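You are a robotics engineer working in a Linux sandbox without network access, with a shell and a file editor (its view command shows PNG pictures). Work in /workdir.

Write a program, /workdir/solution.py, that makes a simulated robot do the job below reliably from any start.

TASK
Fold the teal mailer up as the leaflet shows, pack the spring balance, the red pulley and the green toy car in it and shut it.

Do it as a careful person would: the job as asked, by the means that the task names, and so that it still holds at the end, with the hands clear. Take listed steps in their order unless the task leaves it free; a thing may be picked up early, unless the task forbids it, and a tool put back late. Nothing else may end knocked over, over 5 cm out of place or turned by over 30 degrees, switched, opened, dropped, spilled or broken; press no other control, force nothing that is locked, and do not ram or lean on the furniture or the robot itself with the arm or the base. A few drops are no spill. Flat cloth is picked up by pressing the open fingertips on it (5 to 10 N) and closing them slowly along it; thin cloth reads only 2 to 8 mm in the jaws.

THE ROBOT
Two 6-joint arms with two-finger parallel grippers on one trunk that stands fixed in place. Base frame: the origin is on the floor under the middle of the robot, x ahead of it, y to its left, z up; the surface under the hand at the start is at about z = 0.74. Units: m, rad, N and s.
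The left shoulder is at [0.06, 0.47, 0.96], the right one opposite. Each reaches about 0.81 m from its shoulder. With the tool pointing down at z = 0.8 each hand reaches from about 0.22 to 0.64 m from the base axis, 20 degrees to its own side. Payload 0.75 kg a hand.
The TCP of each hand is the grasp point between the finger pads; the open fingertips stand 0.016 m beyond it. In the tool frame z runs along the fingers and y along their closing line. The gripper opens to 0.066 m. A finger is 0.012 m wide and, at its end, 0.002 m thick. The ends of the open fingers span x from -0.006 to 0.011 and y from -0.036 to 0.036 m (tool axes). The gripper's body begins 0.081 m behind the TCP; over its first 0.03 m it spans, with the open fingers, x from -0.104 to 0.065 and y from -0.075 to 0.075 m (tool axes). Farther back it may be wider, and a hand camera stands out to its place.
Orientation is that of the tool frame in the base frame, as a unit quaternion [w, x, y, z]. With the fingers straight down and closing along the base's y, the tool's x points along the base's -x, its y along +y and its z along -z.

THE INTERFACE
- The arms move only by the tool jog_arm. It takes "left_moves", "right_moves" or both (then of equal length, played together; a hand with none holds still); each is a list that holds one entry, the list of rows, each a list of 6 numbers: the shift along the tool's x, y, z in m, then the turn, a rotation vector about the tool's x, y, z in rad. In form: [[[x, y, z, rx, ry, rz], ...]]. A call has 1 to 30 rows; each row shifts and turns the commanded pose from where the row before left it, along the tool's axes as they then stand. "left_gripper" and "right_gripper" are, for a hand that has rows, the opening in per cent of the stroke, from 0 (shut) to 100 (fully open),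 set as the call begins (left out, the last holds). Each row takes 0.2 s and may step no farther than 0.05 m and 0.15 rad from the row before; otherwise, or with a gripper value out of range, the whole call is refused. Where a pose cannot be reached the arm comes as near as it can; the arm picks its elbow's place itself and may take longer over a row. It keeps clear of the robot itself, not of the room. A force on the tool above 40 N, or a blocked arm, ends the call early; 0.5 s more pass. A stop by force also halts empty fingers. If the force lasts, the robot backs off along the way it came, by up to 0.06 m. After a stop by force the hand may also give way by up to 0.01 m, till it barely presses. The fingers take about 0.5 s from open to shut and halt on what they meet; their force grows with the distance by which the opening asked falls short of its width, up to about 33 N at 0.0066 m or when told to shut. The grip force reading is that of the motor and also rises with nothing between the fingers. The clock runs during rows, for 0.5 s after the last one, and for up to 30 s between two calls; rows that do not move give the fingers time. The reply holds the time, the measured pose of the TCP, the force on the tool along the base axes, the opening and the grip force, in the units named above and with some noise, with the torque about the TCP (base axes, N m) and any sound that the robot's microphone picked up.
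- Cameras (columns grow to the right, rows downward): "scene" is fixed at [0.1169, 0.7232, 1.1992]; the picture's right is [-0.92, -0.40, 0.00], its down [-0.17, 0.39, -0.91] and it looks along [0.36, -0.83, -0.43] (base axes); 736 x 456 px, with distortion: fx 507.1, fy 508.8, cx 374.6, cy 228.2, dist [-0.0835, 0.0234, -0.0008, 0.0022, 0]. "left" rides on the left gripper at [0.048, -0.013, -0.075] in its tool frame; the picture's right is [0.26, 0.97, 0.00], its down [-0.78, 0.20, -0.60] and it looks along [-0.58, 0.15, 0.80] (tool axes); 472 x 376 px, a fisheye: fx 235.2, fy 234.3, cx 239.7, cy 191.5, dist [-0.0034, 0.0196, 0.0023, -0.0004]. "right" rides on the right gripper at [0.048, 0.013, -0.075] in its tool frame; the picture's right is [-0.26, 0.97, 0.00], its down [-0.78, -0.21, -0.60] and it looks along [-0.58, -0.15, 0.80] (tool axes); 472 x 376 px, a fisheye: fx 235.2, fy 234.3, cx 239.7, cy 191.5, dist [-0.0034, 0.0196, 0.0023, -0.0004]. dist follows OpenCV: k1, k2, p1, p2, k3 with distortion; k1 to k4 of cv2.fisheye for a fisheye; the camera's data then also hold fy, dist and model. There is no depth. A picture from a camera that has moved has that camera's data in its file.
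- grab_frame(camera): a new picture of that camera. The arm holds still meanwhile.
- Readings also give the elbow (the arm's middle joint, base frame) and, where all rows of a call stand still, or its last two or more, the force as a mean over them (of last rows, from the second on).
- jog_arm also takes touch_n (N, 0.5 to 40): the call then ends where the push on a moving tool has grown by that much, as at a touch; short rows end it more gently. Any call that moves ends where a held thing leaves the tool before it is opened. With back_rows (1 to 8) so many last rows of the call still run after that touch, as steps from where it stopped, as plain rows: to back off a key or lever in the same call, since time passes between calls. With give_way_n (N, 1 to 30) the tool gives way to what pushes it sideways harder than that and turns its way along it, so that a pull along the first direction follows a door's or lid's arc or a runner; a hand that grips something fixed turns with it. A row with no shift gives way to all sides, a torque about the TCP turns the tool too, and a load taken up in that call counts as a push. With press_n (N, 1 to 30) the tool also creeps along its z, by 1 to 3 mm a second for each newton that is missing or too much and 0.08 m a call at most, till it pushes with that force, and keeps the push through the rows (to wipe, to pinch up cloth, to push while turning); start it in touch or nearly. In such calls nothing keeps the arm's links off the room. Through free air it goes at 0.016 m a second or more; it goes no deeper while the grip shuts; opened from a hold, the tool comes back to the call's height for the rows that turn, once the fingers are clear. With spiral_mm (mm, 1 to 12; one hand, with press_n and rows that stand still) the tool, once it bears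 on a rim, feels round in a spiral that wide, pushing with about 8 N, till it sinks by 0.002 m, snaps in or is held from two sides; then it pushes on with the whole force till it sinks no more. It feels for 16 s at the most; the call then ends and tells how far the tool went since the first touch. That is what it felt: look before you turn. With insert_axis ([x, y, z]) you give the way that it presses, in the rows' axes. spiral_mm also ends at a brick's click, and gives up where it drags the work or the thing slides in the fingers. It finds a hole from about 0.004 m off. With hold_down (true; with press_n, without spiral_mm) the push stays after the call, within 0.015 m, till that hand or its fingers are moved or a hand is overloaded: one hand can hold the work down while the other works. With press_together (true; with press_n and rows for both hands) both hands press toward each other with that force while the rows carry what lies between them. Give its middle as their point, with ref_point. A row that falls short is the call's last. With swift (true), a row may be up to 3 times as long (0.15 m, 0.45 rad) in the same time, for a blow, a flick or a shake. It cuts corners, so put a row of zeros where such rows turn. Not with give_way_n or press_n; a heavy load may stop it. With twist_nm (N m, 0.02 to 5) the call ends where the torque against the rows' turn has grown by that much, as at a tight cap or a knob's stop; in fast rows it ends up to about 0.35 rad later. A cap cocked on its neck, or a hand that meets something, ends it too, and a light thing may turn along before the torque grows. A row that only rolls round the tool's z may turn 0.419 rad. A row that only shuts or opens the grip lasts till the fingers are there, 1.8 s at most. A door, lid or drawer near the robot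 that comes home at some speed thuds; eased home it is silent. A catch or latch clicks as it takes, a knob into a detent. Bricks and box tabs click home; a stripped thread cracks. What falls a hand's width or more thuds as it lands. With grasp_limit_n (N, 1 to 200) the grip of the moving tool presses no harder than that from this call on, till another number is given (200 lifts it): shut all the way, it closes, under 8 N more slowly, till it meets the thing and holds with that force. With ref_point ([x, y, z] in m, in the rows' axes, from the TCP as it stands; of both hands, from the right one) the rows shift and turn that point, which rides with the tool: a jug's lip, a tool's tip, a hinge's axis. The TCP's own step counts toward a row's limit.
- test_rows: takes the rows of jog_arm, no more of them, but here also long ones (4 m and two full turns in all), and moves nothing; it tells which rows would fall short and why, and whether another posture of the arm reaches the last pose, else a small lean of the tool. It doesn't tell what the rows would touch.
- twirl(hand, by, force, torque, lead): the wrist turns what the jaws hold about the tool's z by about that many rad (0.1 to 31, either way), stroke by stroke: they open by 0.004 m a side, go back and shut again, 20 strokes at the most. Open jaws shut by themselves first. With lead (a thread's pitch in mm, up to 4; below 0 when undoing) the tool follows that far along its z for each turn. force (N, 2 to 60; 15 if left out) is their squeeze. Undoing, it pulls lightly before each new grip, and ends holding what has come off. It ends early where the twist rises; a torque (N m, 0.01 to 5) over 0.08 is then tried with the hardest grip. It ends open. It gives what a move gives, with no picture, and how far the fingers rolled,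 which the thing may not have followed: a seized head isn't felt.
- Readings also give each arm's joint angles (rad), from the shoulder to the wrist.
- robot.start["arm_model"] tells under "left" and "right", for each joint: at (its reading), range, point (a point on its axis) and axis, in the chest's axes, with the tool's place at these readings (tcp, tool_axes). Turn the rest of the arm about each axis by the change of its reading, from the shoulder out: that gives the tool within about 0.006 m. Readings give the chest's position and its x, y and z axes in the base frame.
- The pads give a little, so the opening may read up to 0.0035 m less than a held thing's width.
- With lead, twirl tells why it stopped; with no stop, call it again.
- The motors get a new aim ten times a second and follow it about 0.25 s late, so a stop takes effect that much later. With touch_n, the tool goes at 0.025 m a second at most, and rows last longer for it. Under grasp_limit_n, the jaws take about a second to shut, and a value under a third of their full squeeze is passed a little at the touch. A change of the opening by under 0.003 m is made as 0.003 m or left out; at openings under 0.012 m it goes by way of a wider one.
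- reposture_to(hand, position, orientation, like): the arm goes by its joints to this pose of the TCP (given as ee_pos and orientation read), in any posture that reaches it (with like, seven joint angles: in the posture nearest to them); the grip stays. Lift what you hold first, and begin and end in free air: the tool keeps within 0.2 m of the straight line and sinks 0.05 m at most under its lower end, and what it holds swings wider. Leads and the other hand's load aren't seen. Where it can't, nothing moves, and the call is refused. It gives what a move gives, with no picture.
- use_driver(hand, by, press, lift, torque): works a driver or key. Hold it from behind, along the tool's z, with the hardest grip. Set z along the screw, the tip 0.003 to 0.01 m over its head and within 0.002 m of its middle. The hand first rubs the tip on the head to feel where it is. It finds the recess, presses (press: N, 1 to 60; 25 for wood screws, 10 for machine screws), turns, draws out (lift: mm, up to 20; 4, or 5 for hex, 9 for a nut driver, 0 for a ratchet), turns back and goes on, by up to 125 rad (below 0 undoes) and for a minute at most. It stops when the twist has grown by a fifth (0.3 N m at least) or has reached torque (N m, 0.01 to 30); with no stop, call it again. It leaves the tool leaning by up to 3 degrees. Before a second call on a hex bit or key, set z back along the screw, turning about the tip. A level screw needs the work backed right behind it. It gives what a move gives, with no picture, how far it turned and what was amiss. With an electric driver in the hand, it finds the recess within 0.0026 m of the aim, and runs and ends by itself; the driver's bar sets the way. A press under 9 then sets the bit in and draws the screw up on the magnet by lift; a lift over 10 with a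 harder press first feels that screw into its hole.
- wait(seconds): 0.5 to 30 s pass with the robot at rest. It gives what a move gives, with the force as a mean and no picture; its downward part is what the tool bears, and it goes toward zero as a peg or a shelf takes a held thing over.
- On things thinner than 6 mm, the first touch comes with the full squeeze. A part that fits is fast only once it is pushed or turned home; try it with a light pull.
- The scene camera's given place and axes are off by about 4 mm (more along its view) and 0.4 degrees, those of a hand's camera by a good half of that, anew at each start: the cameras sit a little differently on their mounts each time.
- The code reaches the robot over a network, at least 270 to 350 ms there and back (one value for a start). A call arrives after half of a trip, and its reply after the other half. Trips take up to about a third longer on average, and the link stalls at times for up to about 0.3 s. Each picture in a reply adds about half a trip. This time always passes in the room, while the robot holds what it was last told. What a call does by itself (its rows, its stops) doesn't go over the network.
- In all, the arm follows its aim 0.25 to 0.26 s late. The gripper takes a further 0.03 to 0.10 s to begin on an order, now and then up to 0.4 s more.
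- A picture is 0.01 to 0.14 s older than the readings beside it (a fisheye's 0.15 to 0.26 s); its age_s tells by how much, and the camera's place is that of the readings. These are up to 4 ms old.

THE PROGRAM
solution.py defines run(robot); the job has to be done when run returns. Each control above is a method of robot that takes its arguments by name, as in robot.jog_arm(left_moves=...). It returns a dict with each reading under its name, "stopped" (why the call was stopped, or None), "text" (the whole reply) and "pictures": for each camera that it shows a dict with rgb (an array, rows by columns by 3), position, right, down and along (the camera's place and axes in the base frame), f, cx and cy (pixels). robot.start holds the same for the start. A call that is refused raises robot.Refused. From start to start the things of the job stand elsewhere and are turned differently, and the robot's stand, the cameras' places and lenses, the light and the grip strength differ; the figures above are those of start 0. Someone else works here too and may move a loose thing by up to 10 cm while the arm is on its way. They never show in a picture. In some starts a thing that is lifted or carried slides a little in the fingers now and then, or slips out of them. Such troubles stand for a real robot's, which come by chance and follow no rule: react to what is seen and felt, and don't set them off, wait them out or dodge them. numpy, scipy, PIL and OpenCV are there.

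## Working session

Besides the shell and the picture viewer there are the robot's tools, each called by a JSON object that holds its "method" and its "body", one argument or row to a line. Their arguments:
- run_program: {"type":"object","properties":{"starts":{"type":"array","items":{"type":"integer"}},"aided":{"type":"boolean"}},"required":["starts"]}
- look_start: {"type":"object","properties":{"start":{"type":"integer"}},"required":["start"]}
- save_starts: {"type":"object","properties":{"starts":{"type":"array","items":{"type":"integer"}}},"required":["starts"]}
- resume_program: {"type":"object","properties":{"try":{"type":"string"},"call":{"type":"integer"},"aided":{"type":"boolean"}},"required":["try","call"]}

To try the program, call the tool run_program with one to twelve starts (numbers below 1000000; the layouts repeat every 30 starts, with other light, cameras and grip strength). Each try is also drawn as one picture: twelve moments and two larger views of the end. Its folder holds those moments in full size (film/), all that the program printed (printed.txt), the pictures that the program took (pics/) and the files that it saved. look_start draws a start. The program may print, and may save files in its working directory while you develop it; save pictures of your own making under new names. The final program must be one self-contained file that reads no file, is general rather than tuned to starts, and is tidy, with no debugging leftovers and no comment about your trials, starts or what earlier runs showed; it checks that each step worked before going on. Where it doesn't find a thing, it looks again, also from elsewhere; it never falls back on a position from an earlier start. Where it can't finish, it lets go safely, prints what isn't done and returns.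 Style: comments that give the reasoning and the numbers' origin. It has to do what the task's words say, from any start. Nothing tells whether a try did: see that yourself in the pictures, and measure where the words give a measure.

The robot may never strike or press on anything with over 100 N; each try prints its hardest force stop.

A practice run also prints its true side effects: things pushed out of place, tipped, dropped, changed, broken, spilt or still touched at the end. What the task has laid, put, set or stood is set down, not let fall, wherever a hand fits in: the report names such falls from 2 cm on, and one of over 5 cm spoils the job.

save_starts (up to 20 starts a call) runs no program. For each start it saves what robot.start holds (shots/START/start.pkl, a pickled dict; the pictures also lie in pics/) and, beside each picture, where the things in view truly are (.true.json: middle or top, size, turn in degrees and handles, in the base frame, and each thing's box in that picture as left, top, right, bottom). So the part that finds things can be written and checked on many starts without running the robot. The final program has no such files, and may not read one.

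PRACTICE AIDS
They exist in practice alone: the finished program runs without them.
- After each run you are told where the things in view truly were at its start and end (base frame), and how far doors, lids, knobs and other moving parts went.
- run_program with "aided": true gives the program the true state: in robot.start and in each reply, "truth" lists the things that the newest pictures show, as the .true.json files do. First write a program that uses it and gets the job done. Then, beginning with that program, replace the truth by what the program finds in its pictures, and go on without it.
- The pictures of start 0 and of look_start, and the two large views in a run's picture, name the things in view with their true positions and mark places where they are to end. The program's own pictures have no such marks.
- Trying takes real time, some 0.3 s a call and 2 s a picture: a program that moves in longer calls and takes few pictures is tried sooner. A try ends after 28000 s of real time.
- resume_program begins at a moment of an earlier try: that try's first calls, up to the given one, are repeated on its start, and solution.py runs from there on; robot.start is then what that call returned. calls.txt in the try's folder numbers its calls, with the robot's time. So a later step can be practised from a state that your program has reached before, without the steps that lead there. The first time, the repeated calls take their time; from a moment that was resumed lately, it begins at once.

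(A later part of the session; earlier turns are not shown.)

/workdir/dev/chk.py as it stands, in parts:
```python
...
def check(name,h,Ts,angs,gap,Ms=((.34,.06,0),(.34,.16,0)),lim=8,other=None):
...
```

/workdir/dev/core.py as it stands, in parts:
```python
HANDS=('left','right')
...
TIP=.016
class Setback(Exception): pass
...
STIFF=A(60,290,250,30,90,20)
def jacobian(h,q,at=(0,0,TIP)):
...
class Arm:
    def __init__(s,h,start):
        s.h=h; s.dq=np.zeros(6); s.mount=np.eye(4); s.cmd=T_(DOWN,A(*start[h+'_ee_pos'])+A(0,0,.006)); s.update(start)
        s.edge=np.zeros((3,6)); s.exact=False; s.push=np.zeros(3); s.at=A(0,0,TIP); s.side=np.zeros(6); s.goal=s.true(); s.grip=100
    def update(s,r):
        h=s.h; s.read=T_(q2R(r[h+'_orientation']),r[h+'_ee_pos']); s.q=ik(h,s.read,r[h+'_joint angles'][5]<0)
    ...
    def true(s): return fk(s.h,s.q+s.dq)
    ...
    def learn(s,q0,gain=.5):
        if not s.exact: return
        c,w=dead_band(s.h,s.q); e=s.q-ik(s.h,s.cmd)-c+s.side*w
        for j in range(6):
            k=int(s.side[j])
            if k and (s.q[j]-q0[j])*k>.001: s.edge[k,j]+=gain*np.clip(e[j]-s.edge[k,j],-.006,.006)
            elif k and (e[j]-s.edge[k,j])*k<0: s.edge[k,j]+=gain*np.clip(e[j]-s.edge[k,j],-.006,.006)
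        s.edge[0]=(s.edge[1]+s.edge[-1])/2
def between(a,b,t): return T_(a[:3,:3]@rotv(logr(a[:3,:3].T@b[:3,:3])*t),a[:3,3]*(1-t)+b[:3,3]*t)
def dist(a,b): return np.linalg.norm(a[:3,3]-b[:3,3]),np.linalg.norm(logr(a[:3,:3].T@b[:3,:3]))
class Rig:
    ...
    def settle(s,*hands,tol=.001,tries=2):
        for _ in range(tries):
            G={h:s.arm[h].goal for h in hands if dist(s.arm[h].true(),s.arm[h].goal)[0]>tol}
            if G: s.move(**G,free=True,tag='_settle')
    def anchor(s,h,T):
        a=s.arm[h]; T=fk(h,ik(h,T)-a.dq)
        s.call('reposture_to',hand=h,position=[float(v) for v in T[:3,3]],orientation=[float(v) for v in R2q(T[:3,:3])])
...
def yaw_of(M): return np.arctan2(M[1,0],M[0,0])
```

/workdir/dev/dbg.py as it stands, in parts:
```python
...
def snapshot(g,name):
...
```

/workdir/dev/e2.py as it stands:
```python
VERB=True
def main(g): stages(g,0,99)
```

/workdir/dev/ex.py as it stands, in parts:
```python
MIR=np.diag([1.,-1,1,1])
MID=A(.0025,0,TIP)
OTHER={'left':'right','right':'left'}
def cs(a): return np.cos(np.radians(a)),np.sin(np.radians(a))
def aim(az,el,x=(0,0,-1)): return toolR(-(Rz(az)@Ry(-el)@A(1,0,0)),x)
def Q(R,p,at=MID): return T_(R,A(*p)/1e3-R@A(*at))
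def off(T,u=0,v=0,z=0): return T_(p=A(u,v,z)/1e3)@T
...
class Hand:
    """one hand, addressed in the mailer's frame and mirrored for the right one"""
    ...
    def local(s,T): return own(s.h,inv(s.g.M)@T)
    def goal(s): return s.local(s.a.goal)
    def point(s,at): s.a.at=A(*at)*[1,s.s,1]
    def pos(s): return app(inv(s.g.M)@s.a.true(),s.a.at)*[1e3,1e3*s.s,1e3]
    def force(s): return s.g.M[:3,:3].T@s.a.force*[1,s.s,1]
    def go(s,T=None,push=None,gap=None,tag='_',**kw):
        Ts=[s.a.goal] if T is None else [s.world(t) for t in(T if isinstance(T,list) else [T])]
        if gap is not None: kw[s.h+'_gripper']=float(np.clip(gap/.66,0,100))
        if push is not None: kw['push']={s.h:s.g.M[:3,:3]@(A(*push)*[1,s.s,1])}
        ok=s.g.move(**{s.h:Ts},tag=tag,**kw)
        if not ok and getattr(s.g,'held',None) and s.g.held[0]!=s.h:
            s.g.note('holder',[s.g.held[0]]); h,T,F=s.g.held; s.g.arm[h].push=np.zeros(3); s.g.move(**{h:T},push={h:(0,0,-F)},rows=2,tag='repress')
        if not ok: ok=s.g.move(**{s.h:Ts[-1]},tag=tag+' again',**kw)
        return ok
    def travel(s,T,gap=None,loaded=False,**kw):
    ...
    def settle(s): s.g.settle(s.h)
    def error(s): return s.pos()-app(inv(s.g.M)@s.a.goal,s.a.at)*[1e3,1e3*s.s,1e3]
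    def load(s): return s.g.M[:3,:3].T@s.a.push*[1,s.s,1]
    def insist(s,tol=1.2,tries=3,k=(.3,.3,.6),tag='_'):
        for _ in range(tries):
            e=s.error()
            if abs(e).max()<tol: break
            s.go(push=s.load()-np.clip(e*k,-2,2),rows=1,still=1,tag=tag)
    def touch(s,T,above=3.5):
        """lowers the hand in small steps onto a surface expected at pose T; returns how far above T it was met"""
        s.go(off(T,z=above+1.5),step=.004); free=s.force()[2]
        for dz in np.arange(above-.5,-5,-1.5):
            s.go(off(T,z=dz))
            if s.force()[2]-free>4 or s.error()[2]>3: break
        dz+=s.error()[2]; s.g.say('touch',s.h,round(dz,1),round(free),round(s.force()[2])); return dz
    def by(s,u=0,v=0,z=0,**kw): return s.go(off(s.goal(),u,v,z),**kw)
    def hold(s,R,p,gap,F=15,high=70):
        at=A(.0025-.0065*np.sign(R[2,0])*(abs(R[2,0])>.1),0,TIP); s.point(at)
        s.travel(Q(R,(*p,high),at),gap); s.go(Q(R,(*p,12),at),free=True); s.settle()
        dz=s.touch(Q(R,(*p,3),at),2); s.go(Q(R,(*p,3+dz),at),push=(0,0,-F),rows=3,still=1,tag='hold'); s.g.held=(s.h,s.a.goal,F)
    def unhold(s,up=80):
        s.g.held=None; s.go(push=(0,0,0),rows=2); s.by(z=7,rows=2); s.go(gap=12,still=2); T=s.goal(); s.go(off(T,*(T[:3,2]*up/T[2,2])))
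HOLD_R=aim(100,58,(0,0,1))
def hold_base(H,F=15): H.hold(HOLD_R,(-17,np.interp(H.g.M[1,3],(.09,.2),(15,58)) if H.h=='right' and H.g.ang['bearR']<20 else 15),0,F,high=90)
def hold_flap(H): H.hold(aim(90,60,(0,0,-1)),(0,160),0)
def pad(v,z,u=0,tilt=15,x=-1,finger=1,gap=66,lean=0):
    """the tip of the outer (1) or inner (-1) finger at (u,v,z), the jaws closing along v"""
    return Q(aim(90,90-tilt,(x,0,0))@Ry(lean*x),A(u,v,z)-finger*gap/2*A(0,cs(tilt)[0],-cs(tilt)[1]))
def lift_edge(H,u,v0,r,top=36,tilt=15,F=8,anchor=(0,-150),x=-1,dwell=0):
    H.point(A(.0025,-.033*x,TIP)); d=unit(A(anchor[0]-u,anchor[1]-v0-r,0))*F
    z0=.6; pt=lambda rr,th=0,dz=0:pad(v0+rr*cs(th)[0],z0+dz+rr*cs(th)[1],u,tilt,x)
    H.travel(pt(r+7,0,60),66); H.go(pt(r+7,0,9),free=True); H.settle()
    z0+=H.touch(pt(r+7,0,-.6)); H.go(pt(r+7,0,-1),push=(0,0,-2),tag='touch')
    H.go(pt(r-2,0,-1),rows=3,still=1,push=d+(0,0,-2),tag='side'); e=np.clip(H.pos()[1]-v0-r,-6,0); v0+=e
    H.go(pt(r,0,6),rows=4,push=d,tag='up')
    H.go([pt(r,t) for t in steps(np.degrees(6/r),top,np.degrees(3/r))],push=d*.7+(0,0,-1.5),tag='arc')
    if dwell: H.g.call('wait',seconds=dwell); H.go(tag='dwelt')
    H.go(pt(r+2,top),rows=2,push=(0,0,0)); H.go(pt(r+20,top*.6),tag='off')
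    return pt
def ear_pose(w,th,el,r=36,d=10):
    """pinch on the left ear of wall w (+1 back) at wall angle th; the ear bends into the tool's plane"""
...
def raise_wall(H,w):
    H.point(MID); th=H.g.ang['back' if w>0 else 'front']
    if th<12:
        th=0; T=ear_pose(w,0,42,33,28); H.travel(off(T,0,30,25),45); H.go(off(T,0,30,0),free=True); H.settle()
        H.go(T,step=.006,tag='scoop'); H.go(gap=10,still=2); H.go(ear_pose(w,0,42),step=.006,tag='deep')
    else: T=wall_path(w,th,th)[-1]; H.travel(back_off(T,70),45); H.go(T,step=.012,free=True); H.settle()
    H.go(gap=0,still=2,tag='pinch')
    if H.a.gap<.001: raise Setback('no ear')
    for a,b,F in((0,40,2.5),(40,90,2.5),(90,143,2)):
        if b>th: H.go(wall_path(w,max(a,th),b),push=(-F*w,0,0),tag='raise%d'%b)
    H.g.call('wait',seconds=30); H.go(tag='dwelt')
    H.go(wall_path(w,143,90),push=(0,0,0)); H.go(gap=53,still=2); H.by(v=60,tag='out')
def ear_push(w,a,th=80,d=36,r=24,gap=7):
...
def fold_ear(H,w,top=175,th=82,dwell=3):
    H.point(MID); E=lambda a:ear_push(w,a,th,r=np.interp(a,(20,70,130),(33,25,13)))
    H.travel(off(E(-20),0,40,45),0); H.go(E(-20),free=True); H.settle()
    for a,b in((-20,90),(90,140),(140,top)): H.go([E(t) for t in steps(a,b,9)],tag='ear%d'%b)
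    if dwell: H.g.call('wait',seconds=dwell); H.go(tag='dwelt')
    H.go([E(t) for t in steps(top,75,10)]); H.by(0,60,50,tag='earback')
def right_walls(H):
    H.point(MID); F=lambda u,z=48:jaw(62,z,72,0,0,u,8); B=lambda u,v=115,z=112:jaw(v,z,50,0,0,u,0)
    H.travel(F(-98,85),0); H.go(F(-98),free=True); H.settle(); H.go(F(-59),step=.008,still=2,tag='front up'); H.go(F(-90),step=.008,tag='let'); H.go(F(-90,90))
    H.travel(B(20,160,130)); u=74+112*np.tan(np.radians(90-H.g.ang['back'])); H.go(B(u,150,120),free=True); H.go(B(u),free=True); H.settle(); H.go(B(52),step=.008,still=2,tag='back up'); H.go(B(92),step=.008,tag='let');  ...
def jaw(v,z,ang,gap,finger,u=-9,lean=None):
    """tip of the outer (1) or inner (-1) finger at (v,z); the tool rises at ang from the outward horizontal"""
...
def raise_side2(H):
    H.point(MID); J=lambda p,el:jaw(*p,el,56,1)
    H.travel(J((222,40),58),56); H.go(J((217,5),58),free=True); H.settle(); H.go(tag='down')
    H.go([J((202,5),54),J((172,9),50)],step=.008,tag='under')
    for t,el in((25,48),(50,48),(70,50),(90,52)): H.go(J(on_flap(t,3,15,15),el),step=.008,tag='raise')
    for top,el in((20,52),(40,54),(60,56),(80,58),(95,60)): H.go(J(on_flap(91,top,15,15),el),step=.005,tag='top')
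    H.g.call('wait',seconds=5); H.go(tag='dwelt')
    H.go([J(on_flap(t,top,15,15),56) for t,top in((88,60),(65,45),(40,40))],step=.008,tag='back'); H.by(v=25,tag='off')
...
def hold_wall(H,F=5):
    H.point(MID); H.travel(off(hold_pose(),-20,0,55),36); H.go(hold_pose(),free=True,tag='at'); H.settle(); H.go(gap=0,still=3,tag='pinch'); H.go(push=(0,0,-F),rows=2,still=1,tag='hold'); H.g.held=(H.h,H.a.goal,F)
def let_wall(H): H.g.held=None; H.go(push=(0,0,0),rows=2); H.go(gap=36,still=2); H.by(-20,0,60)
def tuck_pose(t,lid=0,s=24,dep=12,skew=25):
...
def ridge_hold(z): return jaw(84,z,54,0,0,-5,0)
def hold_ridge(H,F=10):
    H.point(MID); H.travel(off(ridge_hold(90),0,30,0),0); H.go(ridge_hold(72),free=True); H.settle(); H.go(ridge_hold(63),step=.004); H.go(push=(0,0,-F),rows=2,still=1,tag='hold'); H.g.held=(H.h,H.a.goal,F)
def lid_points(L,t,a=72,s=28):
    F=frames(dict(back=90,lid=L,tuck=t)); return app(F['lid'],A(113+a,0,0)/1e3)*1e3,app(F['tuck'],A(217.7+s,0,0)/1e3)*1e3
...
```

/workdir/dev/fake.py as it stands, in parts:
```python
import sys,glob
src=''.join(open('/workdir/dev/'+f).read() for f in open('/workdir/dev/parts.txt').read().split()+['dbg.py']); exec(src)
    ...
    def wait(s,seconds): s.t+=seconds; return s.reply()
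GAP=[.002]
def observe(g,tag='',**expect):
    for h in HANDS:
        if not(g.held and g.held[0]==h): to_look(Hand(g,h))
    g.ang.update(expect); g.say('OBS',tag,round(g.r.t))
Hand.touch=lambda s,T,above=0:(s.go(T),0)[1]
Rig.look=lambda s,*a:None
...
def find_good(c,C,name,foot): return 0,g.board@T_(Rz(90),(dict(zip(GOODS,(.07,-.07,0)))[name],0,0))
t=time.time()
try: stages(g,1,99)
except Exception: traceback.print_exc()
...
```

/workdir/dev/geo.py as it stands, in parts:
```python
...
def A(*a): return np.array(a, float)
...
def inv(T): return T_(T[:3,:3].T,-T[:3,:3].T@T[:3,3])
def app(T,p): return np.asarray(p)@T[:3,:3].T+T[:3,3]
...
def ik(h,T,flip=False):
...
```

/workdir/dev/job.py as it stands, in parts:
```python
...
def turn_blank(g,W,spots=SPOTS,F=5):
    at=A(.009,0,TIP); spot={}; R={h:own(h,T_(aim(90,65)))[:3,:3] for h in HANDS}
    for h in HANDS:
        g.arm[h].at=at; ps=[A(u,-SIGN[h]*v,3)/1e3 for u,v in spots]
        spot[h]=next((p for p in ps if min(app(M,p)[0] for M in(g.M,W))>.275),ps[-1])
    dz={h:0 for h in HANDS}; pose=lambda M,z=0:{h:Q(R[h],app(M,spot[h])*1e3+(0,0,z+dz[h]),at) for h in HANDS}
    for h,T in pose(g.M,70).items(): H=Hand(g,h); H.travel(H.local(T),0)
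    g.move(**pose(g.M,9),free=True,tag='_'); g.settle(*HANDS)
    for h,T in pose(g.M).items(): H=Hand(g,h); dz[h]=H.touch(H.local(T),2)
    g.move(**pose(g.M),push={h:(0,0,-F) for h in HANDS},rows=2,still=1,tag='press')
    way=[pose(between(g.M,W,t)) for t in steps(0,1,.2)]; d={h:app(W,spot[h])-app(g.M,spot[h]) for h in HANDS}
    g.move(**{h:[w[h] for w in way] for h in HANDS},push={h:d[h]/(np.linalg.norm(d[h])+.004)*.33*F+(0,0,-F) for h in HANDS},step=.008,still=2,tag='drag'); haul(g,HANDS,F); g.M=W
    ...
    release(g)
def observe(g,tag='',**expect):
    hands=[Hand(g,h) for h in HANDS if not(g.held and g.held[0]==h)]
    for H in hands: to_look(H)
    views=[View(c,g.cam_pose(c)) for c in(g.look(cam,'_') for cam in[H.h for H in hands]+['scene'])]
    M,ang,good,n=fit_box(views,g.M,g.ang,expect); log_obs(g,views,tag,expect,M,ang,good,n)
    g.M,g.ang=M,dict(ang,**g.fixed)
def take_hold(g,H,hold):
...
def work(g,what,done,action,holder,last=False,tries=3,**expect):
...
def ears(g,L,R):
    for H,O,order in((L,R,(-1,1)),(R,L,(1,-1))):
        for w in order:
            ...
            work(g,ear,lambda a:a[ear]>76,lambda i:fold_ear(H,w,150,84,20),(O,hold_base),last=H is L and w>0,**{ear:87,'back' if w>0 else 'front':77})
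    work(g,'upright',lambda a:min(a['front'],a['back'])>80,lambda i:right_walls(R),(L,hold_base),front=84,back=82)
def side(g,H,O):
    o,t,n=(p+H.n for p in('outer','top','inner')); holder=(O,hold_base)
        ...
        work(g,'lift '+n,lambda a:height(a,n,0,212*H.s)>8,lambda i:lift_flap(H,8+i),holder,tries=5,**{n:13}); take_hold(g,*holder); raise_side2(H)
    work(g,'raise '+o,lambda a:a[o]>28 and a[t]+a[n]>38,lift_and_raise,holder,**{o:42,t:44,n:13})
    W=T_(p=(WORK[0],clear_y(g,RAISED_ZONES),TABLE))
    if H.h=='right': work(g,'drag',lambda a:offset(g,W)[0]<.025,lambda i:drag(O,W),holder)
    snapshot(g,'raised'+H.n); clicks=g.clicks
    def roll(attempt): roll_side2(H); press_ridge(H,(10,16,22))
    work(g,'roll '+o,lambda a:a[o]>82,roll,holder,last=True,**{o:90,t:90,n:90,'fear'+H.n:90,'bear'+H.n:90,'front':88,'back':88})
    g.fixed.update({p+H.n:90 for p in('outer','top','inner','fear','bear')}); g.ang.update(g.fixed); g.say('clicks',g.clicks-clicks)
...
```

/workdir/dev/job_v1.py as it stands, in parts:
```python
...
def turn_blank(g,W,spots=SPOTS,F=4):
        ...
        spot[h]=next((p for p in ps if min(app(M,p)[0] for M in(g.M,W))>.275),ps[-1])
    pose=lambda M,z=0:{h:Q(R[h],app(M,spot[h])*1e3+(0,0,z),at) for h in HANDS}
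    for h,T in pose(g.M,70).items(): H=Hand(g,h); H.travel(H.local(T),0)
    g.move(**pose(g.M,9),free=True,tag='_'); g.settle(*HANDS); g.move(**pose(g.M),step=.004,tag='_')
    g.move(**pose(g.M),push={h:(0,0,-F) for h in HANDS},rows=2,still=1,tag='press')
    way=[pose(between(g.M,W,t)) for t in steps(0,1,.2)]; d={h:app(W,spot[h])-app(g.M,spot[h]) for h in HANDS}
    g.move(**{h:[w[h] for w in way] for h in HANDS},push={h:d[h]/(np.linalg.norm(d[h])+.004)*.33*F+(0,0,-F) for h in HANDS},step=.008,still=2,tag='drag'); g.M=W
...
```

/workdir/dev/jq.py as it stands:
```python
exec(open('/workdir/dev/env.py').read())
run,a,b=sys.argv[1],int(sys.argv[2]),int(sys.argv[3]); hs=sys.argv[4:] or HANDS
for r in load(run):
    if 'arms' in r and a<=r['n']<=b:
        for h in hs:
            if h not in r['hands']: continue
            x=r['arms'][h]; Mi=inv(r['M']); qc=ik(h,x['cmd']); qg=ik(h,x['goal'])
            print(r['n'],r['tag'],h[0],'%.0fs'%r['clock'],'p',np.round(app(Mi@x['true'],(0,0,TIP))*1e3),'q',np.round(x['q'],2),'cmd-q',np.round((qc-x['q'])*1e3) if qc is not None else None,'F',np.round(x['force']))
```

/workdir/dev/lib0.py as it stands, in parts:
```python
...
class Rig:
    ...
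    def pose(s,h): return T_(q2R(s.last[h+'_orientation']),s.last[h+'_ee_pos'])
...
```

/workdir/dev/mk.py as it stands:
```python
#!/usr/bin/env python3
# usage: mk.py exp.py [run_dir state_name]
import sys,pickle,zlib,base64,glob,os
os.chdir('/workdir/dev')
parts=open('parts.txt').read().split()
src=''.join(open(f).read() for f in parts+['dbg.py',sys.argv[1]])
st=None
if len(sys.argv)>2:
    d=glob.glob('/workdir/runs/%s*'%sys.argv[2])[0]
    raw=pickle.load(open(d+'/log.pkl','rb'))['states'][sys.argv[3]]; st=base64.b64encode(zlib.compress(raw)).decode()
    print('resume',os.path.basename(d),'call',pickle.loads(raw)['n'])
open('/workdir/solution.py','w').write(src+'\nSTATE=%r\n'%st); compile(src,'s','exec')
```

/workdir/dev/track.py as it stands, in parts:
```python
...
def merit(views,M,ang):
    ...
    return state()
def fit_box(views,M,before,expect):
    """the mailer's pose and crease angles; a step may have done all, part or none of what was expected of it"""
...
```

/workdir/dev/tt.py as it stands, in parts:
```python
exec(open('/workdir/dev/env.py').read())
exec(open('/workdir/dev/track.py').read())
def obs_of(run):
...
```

```bash
cd /workdir/dev
python3 - <<'E'
import re
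def sub(f,a,b,c=1):
    s=open(f).read(); assert s.count(a)>=1,(f,a); open(f,'w').write(s.replace(a,b) if c==0 else s.replace(a,b,c))
sub('core.py',"""e=s.q-ik(s.h,s.cmd)-c+s.side*w
""","""e=s.q-ik(s.h,s.cmd)-c+s.side*w
        if abs(e[0])>.012 or np.linalg.norm(s.force)>11: return
""")
sub('core.py',"""            if G: s.move(**G,free=True,tag='_settle')
""","""            if G: s.move(**G,free=True,tag='_settle')
        if any(dist(s.arm[h].true(),s.arm[h].goal)[0]>.009 for h in hands): raise Setback('held off')
""")
s=open('ex.py').read()
a=s.index("    def insist("); b=s.index("HOLD_R=")
s=s[:a]+'''    def touch(s,T,above=3.5):
        """lowers the hand in steps of about 4 N onto a surface expected at pose T; returns how far above T it was met"""
        J=jacobian(s.h,s.a.q,s.a.at)[:,2]; d=np.clip(4e3*(J*J/STIFF).sum(),1,3)
        s.go(off(T,z=above+d),step=.004); limit=max(s.force()[2]+4,6.5)
        for dz in np.arange(above,-4-3*d,-d):
            s.go(off(T,z=dz))
            if s.force()[2]>limit: break
        else: raise Setback('nothing under the fingertips')
        dz+=s.error()[2]; s.g.say('touch',s.h,round(d,1),round(dz,1),round(s.force()[2])); s.a.goal=s.a.true(); return dz
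    def bear(s,F):
        s.a.push=np.zeros(3); s.go(push=(0,0,-F),rows=3,still=1); missing=F+2-s.force()[2]
        if missing>4: s.go(push=(0,0,-F-min(missing,F/2)),rows=2,still=1)
        s.g.note('bear',[s.h])
    def by(s,u=0,v=0,z=0,**kw): return s.go(off(s.goal(),u,v,z),**kw)
    def hold(s,T,F,high):
        s.travel(off(T,0,high*.3,high),0); s.go(off(T,z=10),free=True); s.settle(); s.touch(T,2.5); s.bear(F); s.g.held=(s.h,F)
    def unhold(s,up=80):
        s.g.held=None; s.go(push=(0,0,0),rows=2); s.by(z=7,rows=2)
        if s.g.hold=='hold_ridge': s.go(gap=12,still=2)
        T=s.goal(); s.go(off(T,*(T[:3,2]*up/T[2,2])))
'''+s[b:]
s=s.replace("""            s.g.note('holder',[s.g.held[0]]); h,T,F=s.g.held; s.g.arm[h].push=np.zeros(3); s.g.move(**{h:T},push={h:(0,0,-F)},rows=2,tag='repress')
""","""            Hand(s.g,s.g.held[0]).bear(s.g.held[1])
""")
a=s.index("def hold_base("); b=s.index("def pad(")
s=s[:a]+'''def hold_base(H,F=15):
    v=np.interp(H.g.M[1,3],(.09,.2),(15,58)) if H.h=='right' and H.g.ang['bearR']<20 else 15
    at=A(-.004,0,TIP); H.point(at); H.hold(Q(HOLD_R,(-16,v,3),at),F,90)
def hold_flap(H): at=A(.009,0,TIP); H.point(at); H.hold(Q(aim(90,60,(0,0,-1)),(0,160,3),at),15,70)
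'''+s[b:]
a=s.index("    z0=.6; pt="); b=s.index("    H.go(pt(r,0,6),rows=4")
s=s[:a]+'''    z0=0; pt=lambda rr,th=0,dz=0:pad(v0+rr*cs(th)[0],z0+dz+rr*cs(th)[1],u,tilt,x)
    H.travel(pt(r+5,0,60),66)
    for out in(5,10):
        H.go(pt(r+out,0,10),free=True); H.settle(); dz=H.touch(pt(r+out),4)
        if dz<3.4: break
    H.a.floor=dz-.5; z0=dz+.3
    for _ in range(3):
        H.go(pt(r-1),rows=3,still=1,push=d+(0,0,-1),tag='side')
        if H.pos()[1]<v0+r+2.5 or H.force()[2]<10: break
        z0+=.7
    v0+=np.clip(H.pos()[1]-v0-r,-6,3)
'''+s[b:]
s=s.replace("th=0; T=ear_pose(w,0,42,33,28); H.travel(off(T,0,30,25),45)","th=0; T=off(ear_pose(w,0,42,33,28),z=1+H.a.floor); H.travel(off(T,0,30,35),45)")
s=s.replace("H.go(ear_pose(w,0,42),step=.006,tag='deep')","H.go(off(ear_pose(w,0,42),z=H.a.floor),step=.006,tag='deep')")
s=s.replace("""    H.travel(off(E(-20),0,40,45),0); H.go(E(-20),free=True); H.settle()
    for a,b in((-20,90),(90,140),(140,top))""","""    T=off(ear_push(w,-20,H.g.ang['back' if w>0 else 'front'],r=33),11 if w>0 else -17); H.travel(off(T,0,40,30),0); H.go(T,free=True); H.settle()
    for a,b in((-10,90),(90,140),(140,top))""")
s=s.replace("H.g.held=(H.h,H.a.goal,F)\ndef let_wall","H.g.held=(H.h,F)\ndef let_wall")
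a=s.index("def hold_ridge("); b=s.index("def lid_points(")
s=s[:a]+"def hold_ridge(H,F=10): H.point(MID); H.hold(ridge_hold(64),F,40)\n"+s[b:]
s=s.replace("H.go(J((217,5),58),free=True); H.settle(); H.go(tag='down')\n    H.go([J((202,5),54),J((172,9),50)]","z=4.5+H.a.floor; H.go(J((217,z),58),free=True); H.settle(); H.go(tag='down')\n    H.go([J((202,z),54),J((172,z+4),50)]")
open('ex.py','w').write(s)
sub('core.py',"s.grip=100\n","s.grip=100; s.floor=1.\n")
s=open('job.py').read()
a=s.index("    dz={h:0 for h in HANDS}; pose="); b=s.index("    way=[pose(between")
s=s[:a]+'''    pose=lambda M,z=0:{h:Q(R[h],app(M,spot[h])*1e3+(0,0,z),at) for h in HANDS}
    for h,T in pose(g.M,70).items(): H=Hand(g,h); H.travel(H.local(T),0)
    g.move(**pose(g.M,10),free=True,tag='_'); g.settle(*HANDS)
    for h,T in pose(g.M).items(): H=Hand(g,h); H.touch(H.local(T),2.5); R[h]=H.a.goal[:3,:3]; spot[h]=app(inv(g.M)@H.a.goal,at); H.bear(F)
'''+s[b:]
s=s.replace("def observe(g,tag='',**expect):","def observe(g,tag='',other=None,**expect):").replace("fit_box(views,g.M,g.ang,expect); log_obs","fit_box(views,g.M,g.ang,expect,other); log_obs")
a=s.index("    work(g,'upright'"); b=s.index("def side(g")
s=s[:a]+'''def upright(g,H,O): work(g,'upright',lambda a:min(a['front'],a['back'])>81,lambda i:right_walls(H),(O,hold_base),front=83,back=83)
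'''+s[b:]
s=s.replace("""    work(g,'raise '+o""","""    upright(g,H,O); work(g,'raise '+o""")
s=s.replace("""    snapshot(g,'raised'+H.n); clicks=g.clicks
""","""    take_hold(g,*holder); upright(g,H,O); snapshot(g,'raised'+H.n); clicks=g.clicks
""")
s=s.replace("""roll,holder,last=True,**{o:90""","""roll,holder,last=True,tries=1,other={o:52,t:48,n:60},**{o:90""")
open('job.py','w').write(s)
s=open('track.py').read()
s=s.replace("def fit_box(views,M,before,expect):","""def fit_box(views,M,before,expect,other=None):
    if other: return max((fit_box(views,M,before,e) for e in(expect,other)),key=lambda r:merit(views,*r[:2]))
    return fit_one(views,M,before,expect)
def fit_one(views,M,before,expect):""")
open('track.py','w').write(s)
s=open('fake.py').read()
s=s.replace("def observe(g,tag='',**expect)","def observe(g,tag='',other=None,**expect)").replace("(s.go(T),0)[1]","(s.go(T),1)[1]\nHand.bear=lambda s,F:None\nArm.plan=lambda s,Ts,comp=True,push=None:list(Ts)")
s=s.replace("t=time.time()\ntry:","""if os.environ.get('FINE'):
    c=open('/workdir/dev/chk.py').read(); exec(c[c.index('def hexa'):]); move0=Rig.move; import inspect
    def move(s,left=None,right=None,**kw):
        for h,T in(('left',left),('right',right)):
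            if T is None or not kw.get('free'): continue
            who=[f.function for f in inspect.stack()[1:5] if f.function not in('go','move')]
            if who[0] in('travel','settle'): continue
            T=[s.arm[h].goal]+(T if isinstance(T,list) else [T]); Ts=[inv(s.M)@between(a,b,t) for a,b in zip(T,T[1:]) for t in np.linspace(0,1,6)]; o=s.arm[OTHER[h]]
            check(h[0]+' '+'<'.join(who[:2]),h,Ts,s.ang,s.arm[h].gap*1e3,Ms=((*s.M[:2,3],np.degrees(yaw_of(s.M))),),lim=8,other=(inv(s.M)@o.goal,o.gap*1e3))
        return move0(s,left,right,**kw)
    Rig.move=move
t=time.time()
try:""").replace("import sys,glob","import sys,glob,os")
open('fake.py','w').write(s)
E
FINE=1 python3 fake.py .07 0 .34 | grep -v '^   y' | awk '!s[$0]++' | cut -c1-220
```

```text
r hold<hold_flap: 
l lift_edge<lift_ear: 
l raise_wall<act: tip-/table 4@5 fing-/table 8@5
l raise_wall<act: tip+/table 4@5 fing+/table 8@5
r hold<hold_base: fing-/front 7@5
l fold_ear<<lambda>: 
l hold<hold_base: 
r fold_ear<<lambda>: 
r right_walls<<lambda>: 
r right_walls<<lambda>: tip+/wingR 5@4 fing+/wingR 0@5 tip-/wingR 7@5 fing-/wingR 5@5
r lift_edge<lift_flap: 
r raise_side2<lift_and_raise: tip-/innerR 7@4 tip-/table 3@5
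r roll_side2<roll: tip+/innerR 5@5 fing+/innerR 8@5
r press_ridge<roll: 
r hold<hold_base: rail/lid 2@5 rail/tuck 6@1 rail/wingR 5@2 fing+/topR 7@5 fing+/innerR 7@5 fing-/front 3@5
l lift_edge<lift_flap: 
l raise_side2<lift_and_raise: tip+/innerL 7@4 tip+/table 3@5
l roll_side2<roll: tip-/innerL 5@5 fing-/innerL 8@5
l press_ridge<roll: 
r hold_wall<take_hold: fing+/front 5@5
l fold_tuck<<lambda>: 
l fold_wing<<lambda>: 
l crease_wing<<lambda>: 
l hold_wall<take_hold: fing-/front 5@5
r fold_wing<<lambda>: 
r crease_wing<<lambda>: 
r hold<hold_ridge: 
l lean_lid<<lambda>: 
r pack<goods: 
l swing_lid<<lambda>: rail/tuck 1@5
l tuck_in<<lambda>: tip-/tuck 0@5 fing-/tuck 4@5
369 OBS wingR 954 | 389 tight route right 17 19
528 1360.5000000000912 34.291049003601074
```

```bash
cd /workdir; sed -i 's/u=74+112\*np.tan/u=82+112*np.tan/' dev/ex.py; cat > /tmp/c1.py <<'E'
exec(open('/workdir/dev/chk.py').read())
F=lambda u,z=48:jaw(62,z,72,0,0,u,8); B=lambda u,v=115,z=112:jaw(v,z,50,0,0,u,0)
for fl in({},dict(outerL=46,topL=44,innerL=13),dict(outerL=52,topL=50,innerL=20)):
  ang=lambda f,b:dict(front=f,back=b,fearL=88,bearL=88,fearR=88,bearR=88,**fl)
  check('F','left',[F(-98,85),F(-98),F(-80),F(-70),F(-59)],[ang(77,77)]*3+[ang(84,77),ang(92,77)],0,Ms=((.345,.07,0),),lim=12)
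  check('B','left',[B(105,150,120),B(105),B(80),B(66),B(52)],[ang(83,77)]*3+[ang(83,84),ang(83,92)],0,Ms=((.345,.07,0),),lim=12)
  B2=lambda u,v=100,z=135:jaw(v,z,50,0,0,u,0)
  check('B2','left',[B2(115,150,140),B2(115),B2(85),B2(68),B2(52)],[ang(83,77)]*3+[ang(83,84),ang(83,92)],0,Ms=((.345,.07,0),),lim=12)
E
python3 /tmp/c1.py | grep -v '^   '
```

```text
F: tip+/front 0@4 fing+/front 0@4 fing+/fearL 9@4 tip-/front 0@4 fing-/front 0@4 tip+/fearL 11@4
B: fing+/wingL 0@2 tip-/wingL 0@2 fing-/wingL 0@2 tip+/wingL 0@2
B2: tip+/wingL 0@2 fing+/wingL 0@2 tip-/wingL 0@2 fing-/wingL 0@3
F: tip+/front 0@4 fing+/front 0@4 fing+/fearL 9@4 tip-/front 0@4 fing-/front 0@4 tip+/fearL 11@4 fing+/innerL 6@4
B: fing+/wingL 0@2 tip-/wingL 0@2 fing-/wingL 0@2 tip+/wingL 0@2 tip+/innerL 3@4 tip-/innerL 5@4
B2: tip+/wingL 0@2 fing+/wingL 0@2 tip-/wingL 0@2 fing-/wingL 0@3
F: tip+/front 0@4 fing+/front 0@4 fing+/fearL 9@4 tip-/front 0@4 fing-/front 0@4 tip+/fearL 11@4 fing+/innerL 0@4
B: fing+/wingL 0@2 tip-/wingL 0@2 fing-/wingL 0@2 tip+/wingL 0@2
B2: tip+/wingL 0@2 fing+/wingL 0@2 tip-/wingL 0@2 fing-/wingL 0@3
```

```bash
cd /workdir; cat > /tmp/c1.py <<'E'
exec(open('/workdir/dev/chk.py').read())
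hold=MIR@Q(HOLD_R,(-16,15,3),A(-.004,0,TIP))@MIR
for lean in(8,18):
 F=lambda u,z=48:jaw(62,z,72,0,0,u,lean); B=lambda u,v=100,z=135:jaw(v,z,50,0,0,u,0)
 for fl in(dict(outerL=52,topL=50,innerL=20),):
  ang=lambda f,b:dict(front=f,back=b,fearL=88,bearL=88,fearR=88,bearR=88,**fl)
  check('F','left',[F(-98,85),F(-98),F(-80),F(-70),F(-59)],[ang(77,77)]*3+[ang(84,77),ang(92,77)],0,Ms=((.335,.07,0),(.34,.2,0)),lim=12,other=(hold,0))
  check('F','right',[MIR@F(u)@MIR for u in(-98,-59)],{},0,Ms=((.335,.07,0),(.34,.2,0)),lim=12)
  check('B','left',[B(120,140,143),B(120),B(85),B(68),B(50)],[ang(83,77)]*3+[ang(83,84),ang(83,92)],0,Ms=((.345,.07,0),),lim=12,other=(hold,0))
  check('B','right',[MIR@B(u)@MIR for u in(120,50)],{},0,Ms=((.335,.07,0),(.35,.21,0)),lim=12)
E
python3 /tmp/c1.py
```

```text
F: tip+/front 0@4 fing+/front 0@4 fing+/fearL 9@4 tip-/front 0@4 fing-/front 0@4 tip+/fearL 11@4 fing+/innerL 0@4
   y0.07 elbow 2.18..2.26 q3 0.1..0.2 q4 0.28..0.41 roll 0.8..1.0
   y0.20 elbow 2.52..2.62 q3 0.4..0.7 q4 0.21..0.37 roll 0.0..0.4
F: 
   y0.07 elbow 1.65..1.72 q3 -0.1..0.0 q4 0.53..0.57 roll 1.2..1.3
   y0.20 elbow 0.83..0.94 q3 -0.1..-0.0 q4 0.91..0.97 roll 1.3..1.3
B: tip+/wingL 0@2 fing+/wingL 0@2 tip-/wingL 0@2 fing-/wingL 0@3
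   y0.07 elbow 1.69..1.97 q3 0.8..0.9 q4 0.79..0.96 roll -0.2..-0.1
B: 
   y0.07 elbow 1.37..1.65 q3 0.8..0.8 q4 0.68..0.83 roll 0.2..0.2
   y0.21 unreachable
F: fish/shelf 9@1 tip+/front 0@4 fing+/front 0@4 tip-/front 0@4 fing-/front 1@4 tip+/fearL 11@4 fing+/fearL 9@4 fing+/innerL 3@4
   y0.07 elbow 2.25..2.31 q3 -0.8..-0.5 q4 0.22..0.35 roll 1.7..2.0
   y0.20 elbow 2.62..2.71 q3 -2.1..0.8 q4 0.01..0.19 roll 0.0..2.9
F: fish/shelf 9@0
   y0.07 elbow 1.70..1.76 q3 -0.5..-0.4 q4 0.50..0.50 roll 1.6..1.7
   y0.20 elbow 0.92..1.00 q3 -0.3..-0.3 q4 0.86..0.88 roll 1.5..1.6
B: tip+/wingL 0@2 fing+/wingL 0@2 tip-/wingL 0@2 fing-/wingL 0@3
   y0.07 elbow 1.69..1.97 q3 0.8..0.9 q4 0.79..0.96 roll -0.2..-0.1
B: 
   y0.07 elbow 1.37..1.65 q3 0.8..0.8 q4 0.68..0.83 roll 0.2..0.2
   y0.21 unreachable
```

```bash
cd /workdir/dev; python3 - <<'E'
s=open('ex.py').read()
s=s.replace("F=lambda u,z=48:jaw(62,z,72,0,0,u,8); B=lambda u,v=115,z=112:jaw(v,z,50,0,0,u,0)","F=lambda u,z=48:jaw(62,z,72,0,0,u,14); B=lambda u,v=104,z=128:jaw(v,z,38,0,0,u,0)")
s=s.replace("H.travel(B(20,160,130)); u=82+112*np.tan(np.radians(90-H.g.ang['back'])); H.go(B(u,150,120),free=True); H.go(B(u),free=True); H.settle(); H.go(B(52),step=.008,still=2,tag='back up'); H.go(B(92),step=.008,tag='let'); H.go(B(92,165,125))",
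"u=84+128*np.tan(np.radians(90-H.g.ang['back'])); H.travel(B(u,155,150)); H.go(B(u),free=True); H.settle(); H.go(B(51),step=.008,still=2,tag='back up'); H.go(B(98),step=.008,tag='let'); H.go(B(98,160,150))")
open('ex.py','w').write(s)
s=open('fake.py').read()
s=s.replace("g.ang.update(expect); g.say","g.ang.update(expect); g.say").replace("GAP=[.002]","GAP=[.002]")
open('fake.py','w').write(s)
E
(python3 fake.py .21 -3; python3 fake.py .15 0; python3 fake.py .065 2 .338) 2>&1 | cut -c1-150; python3 mk.py e2.py
```

```text
196 OBS drag 582 | 196 tight route left 17 19
539 1400.2000000000971 8.356181144714355
538 1388.7000000000958 8.856494426727295
527 1359.2000000000908 8.11773681640625
```

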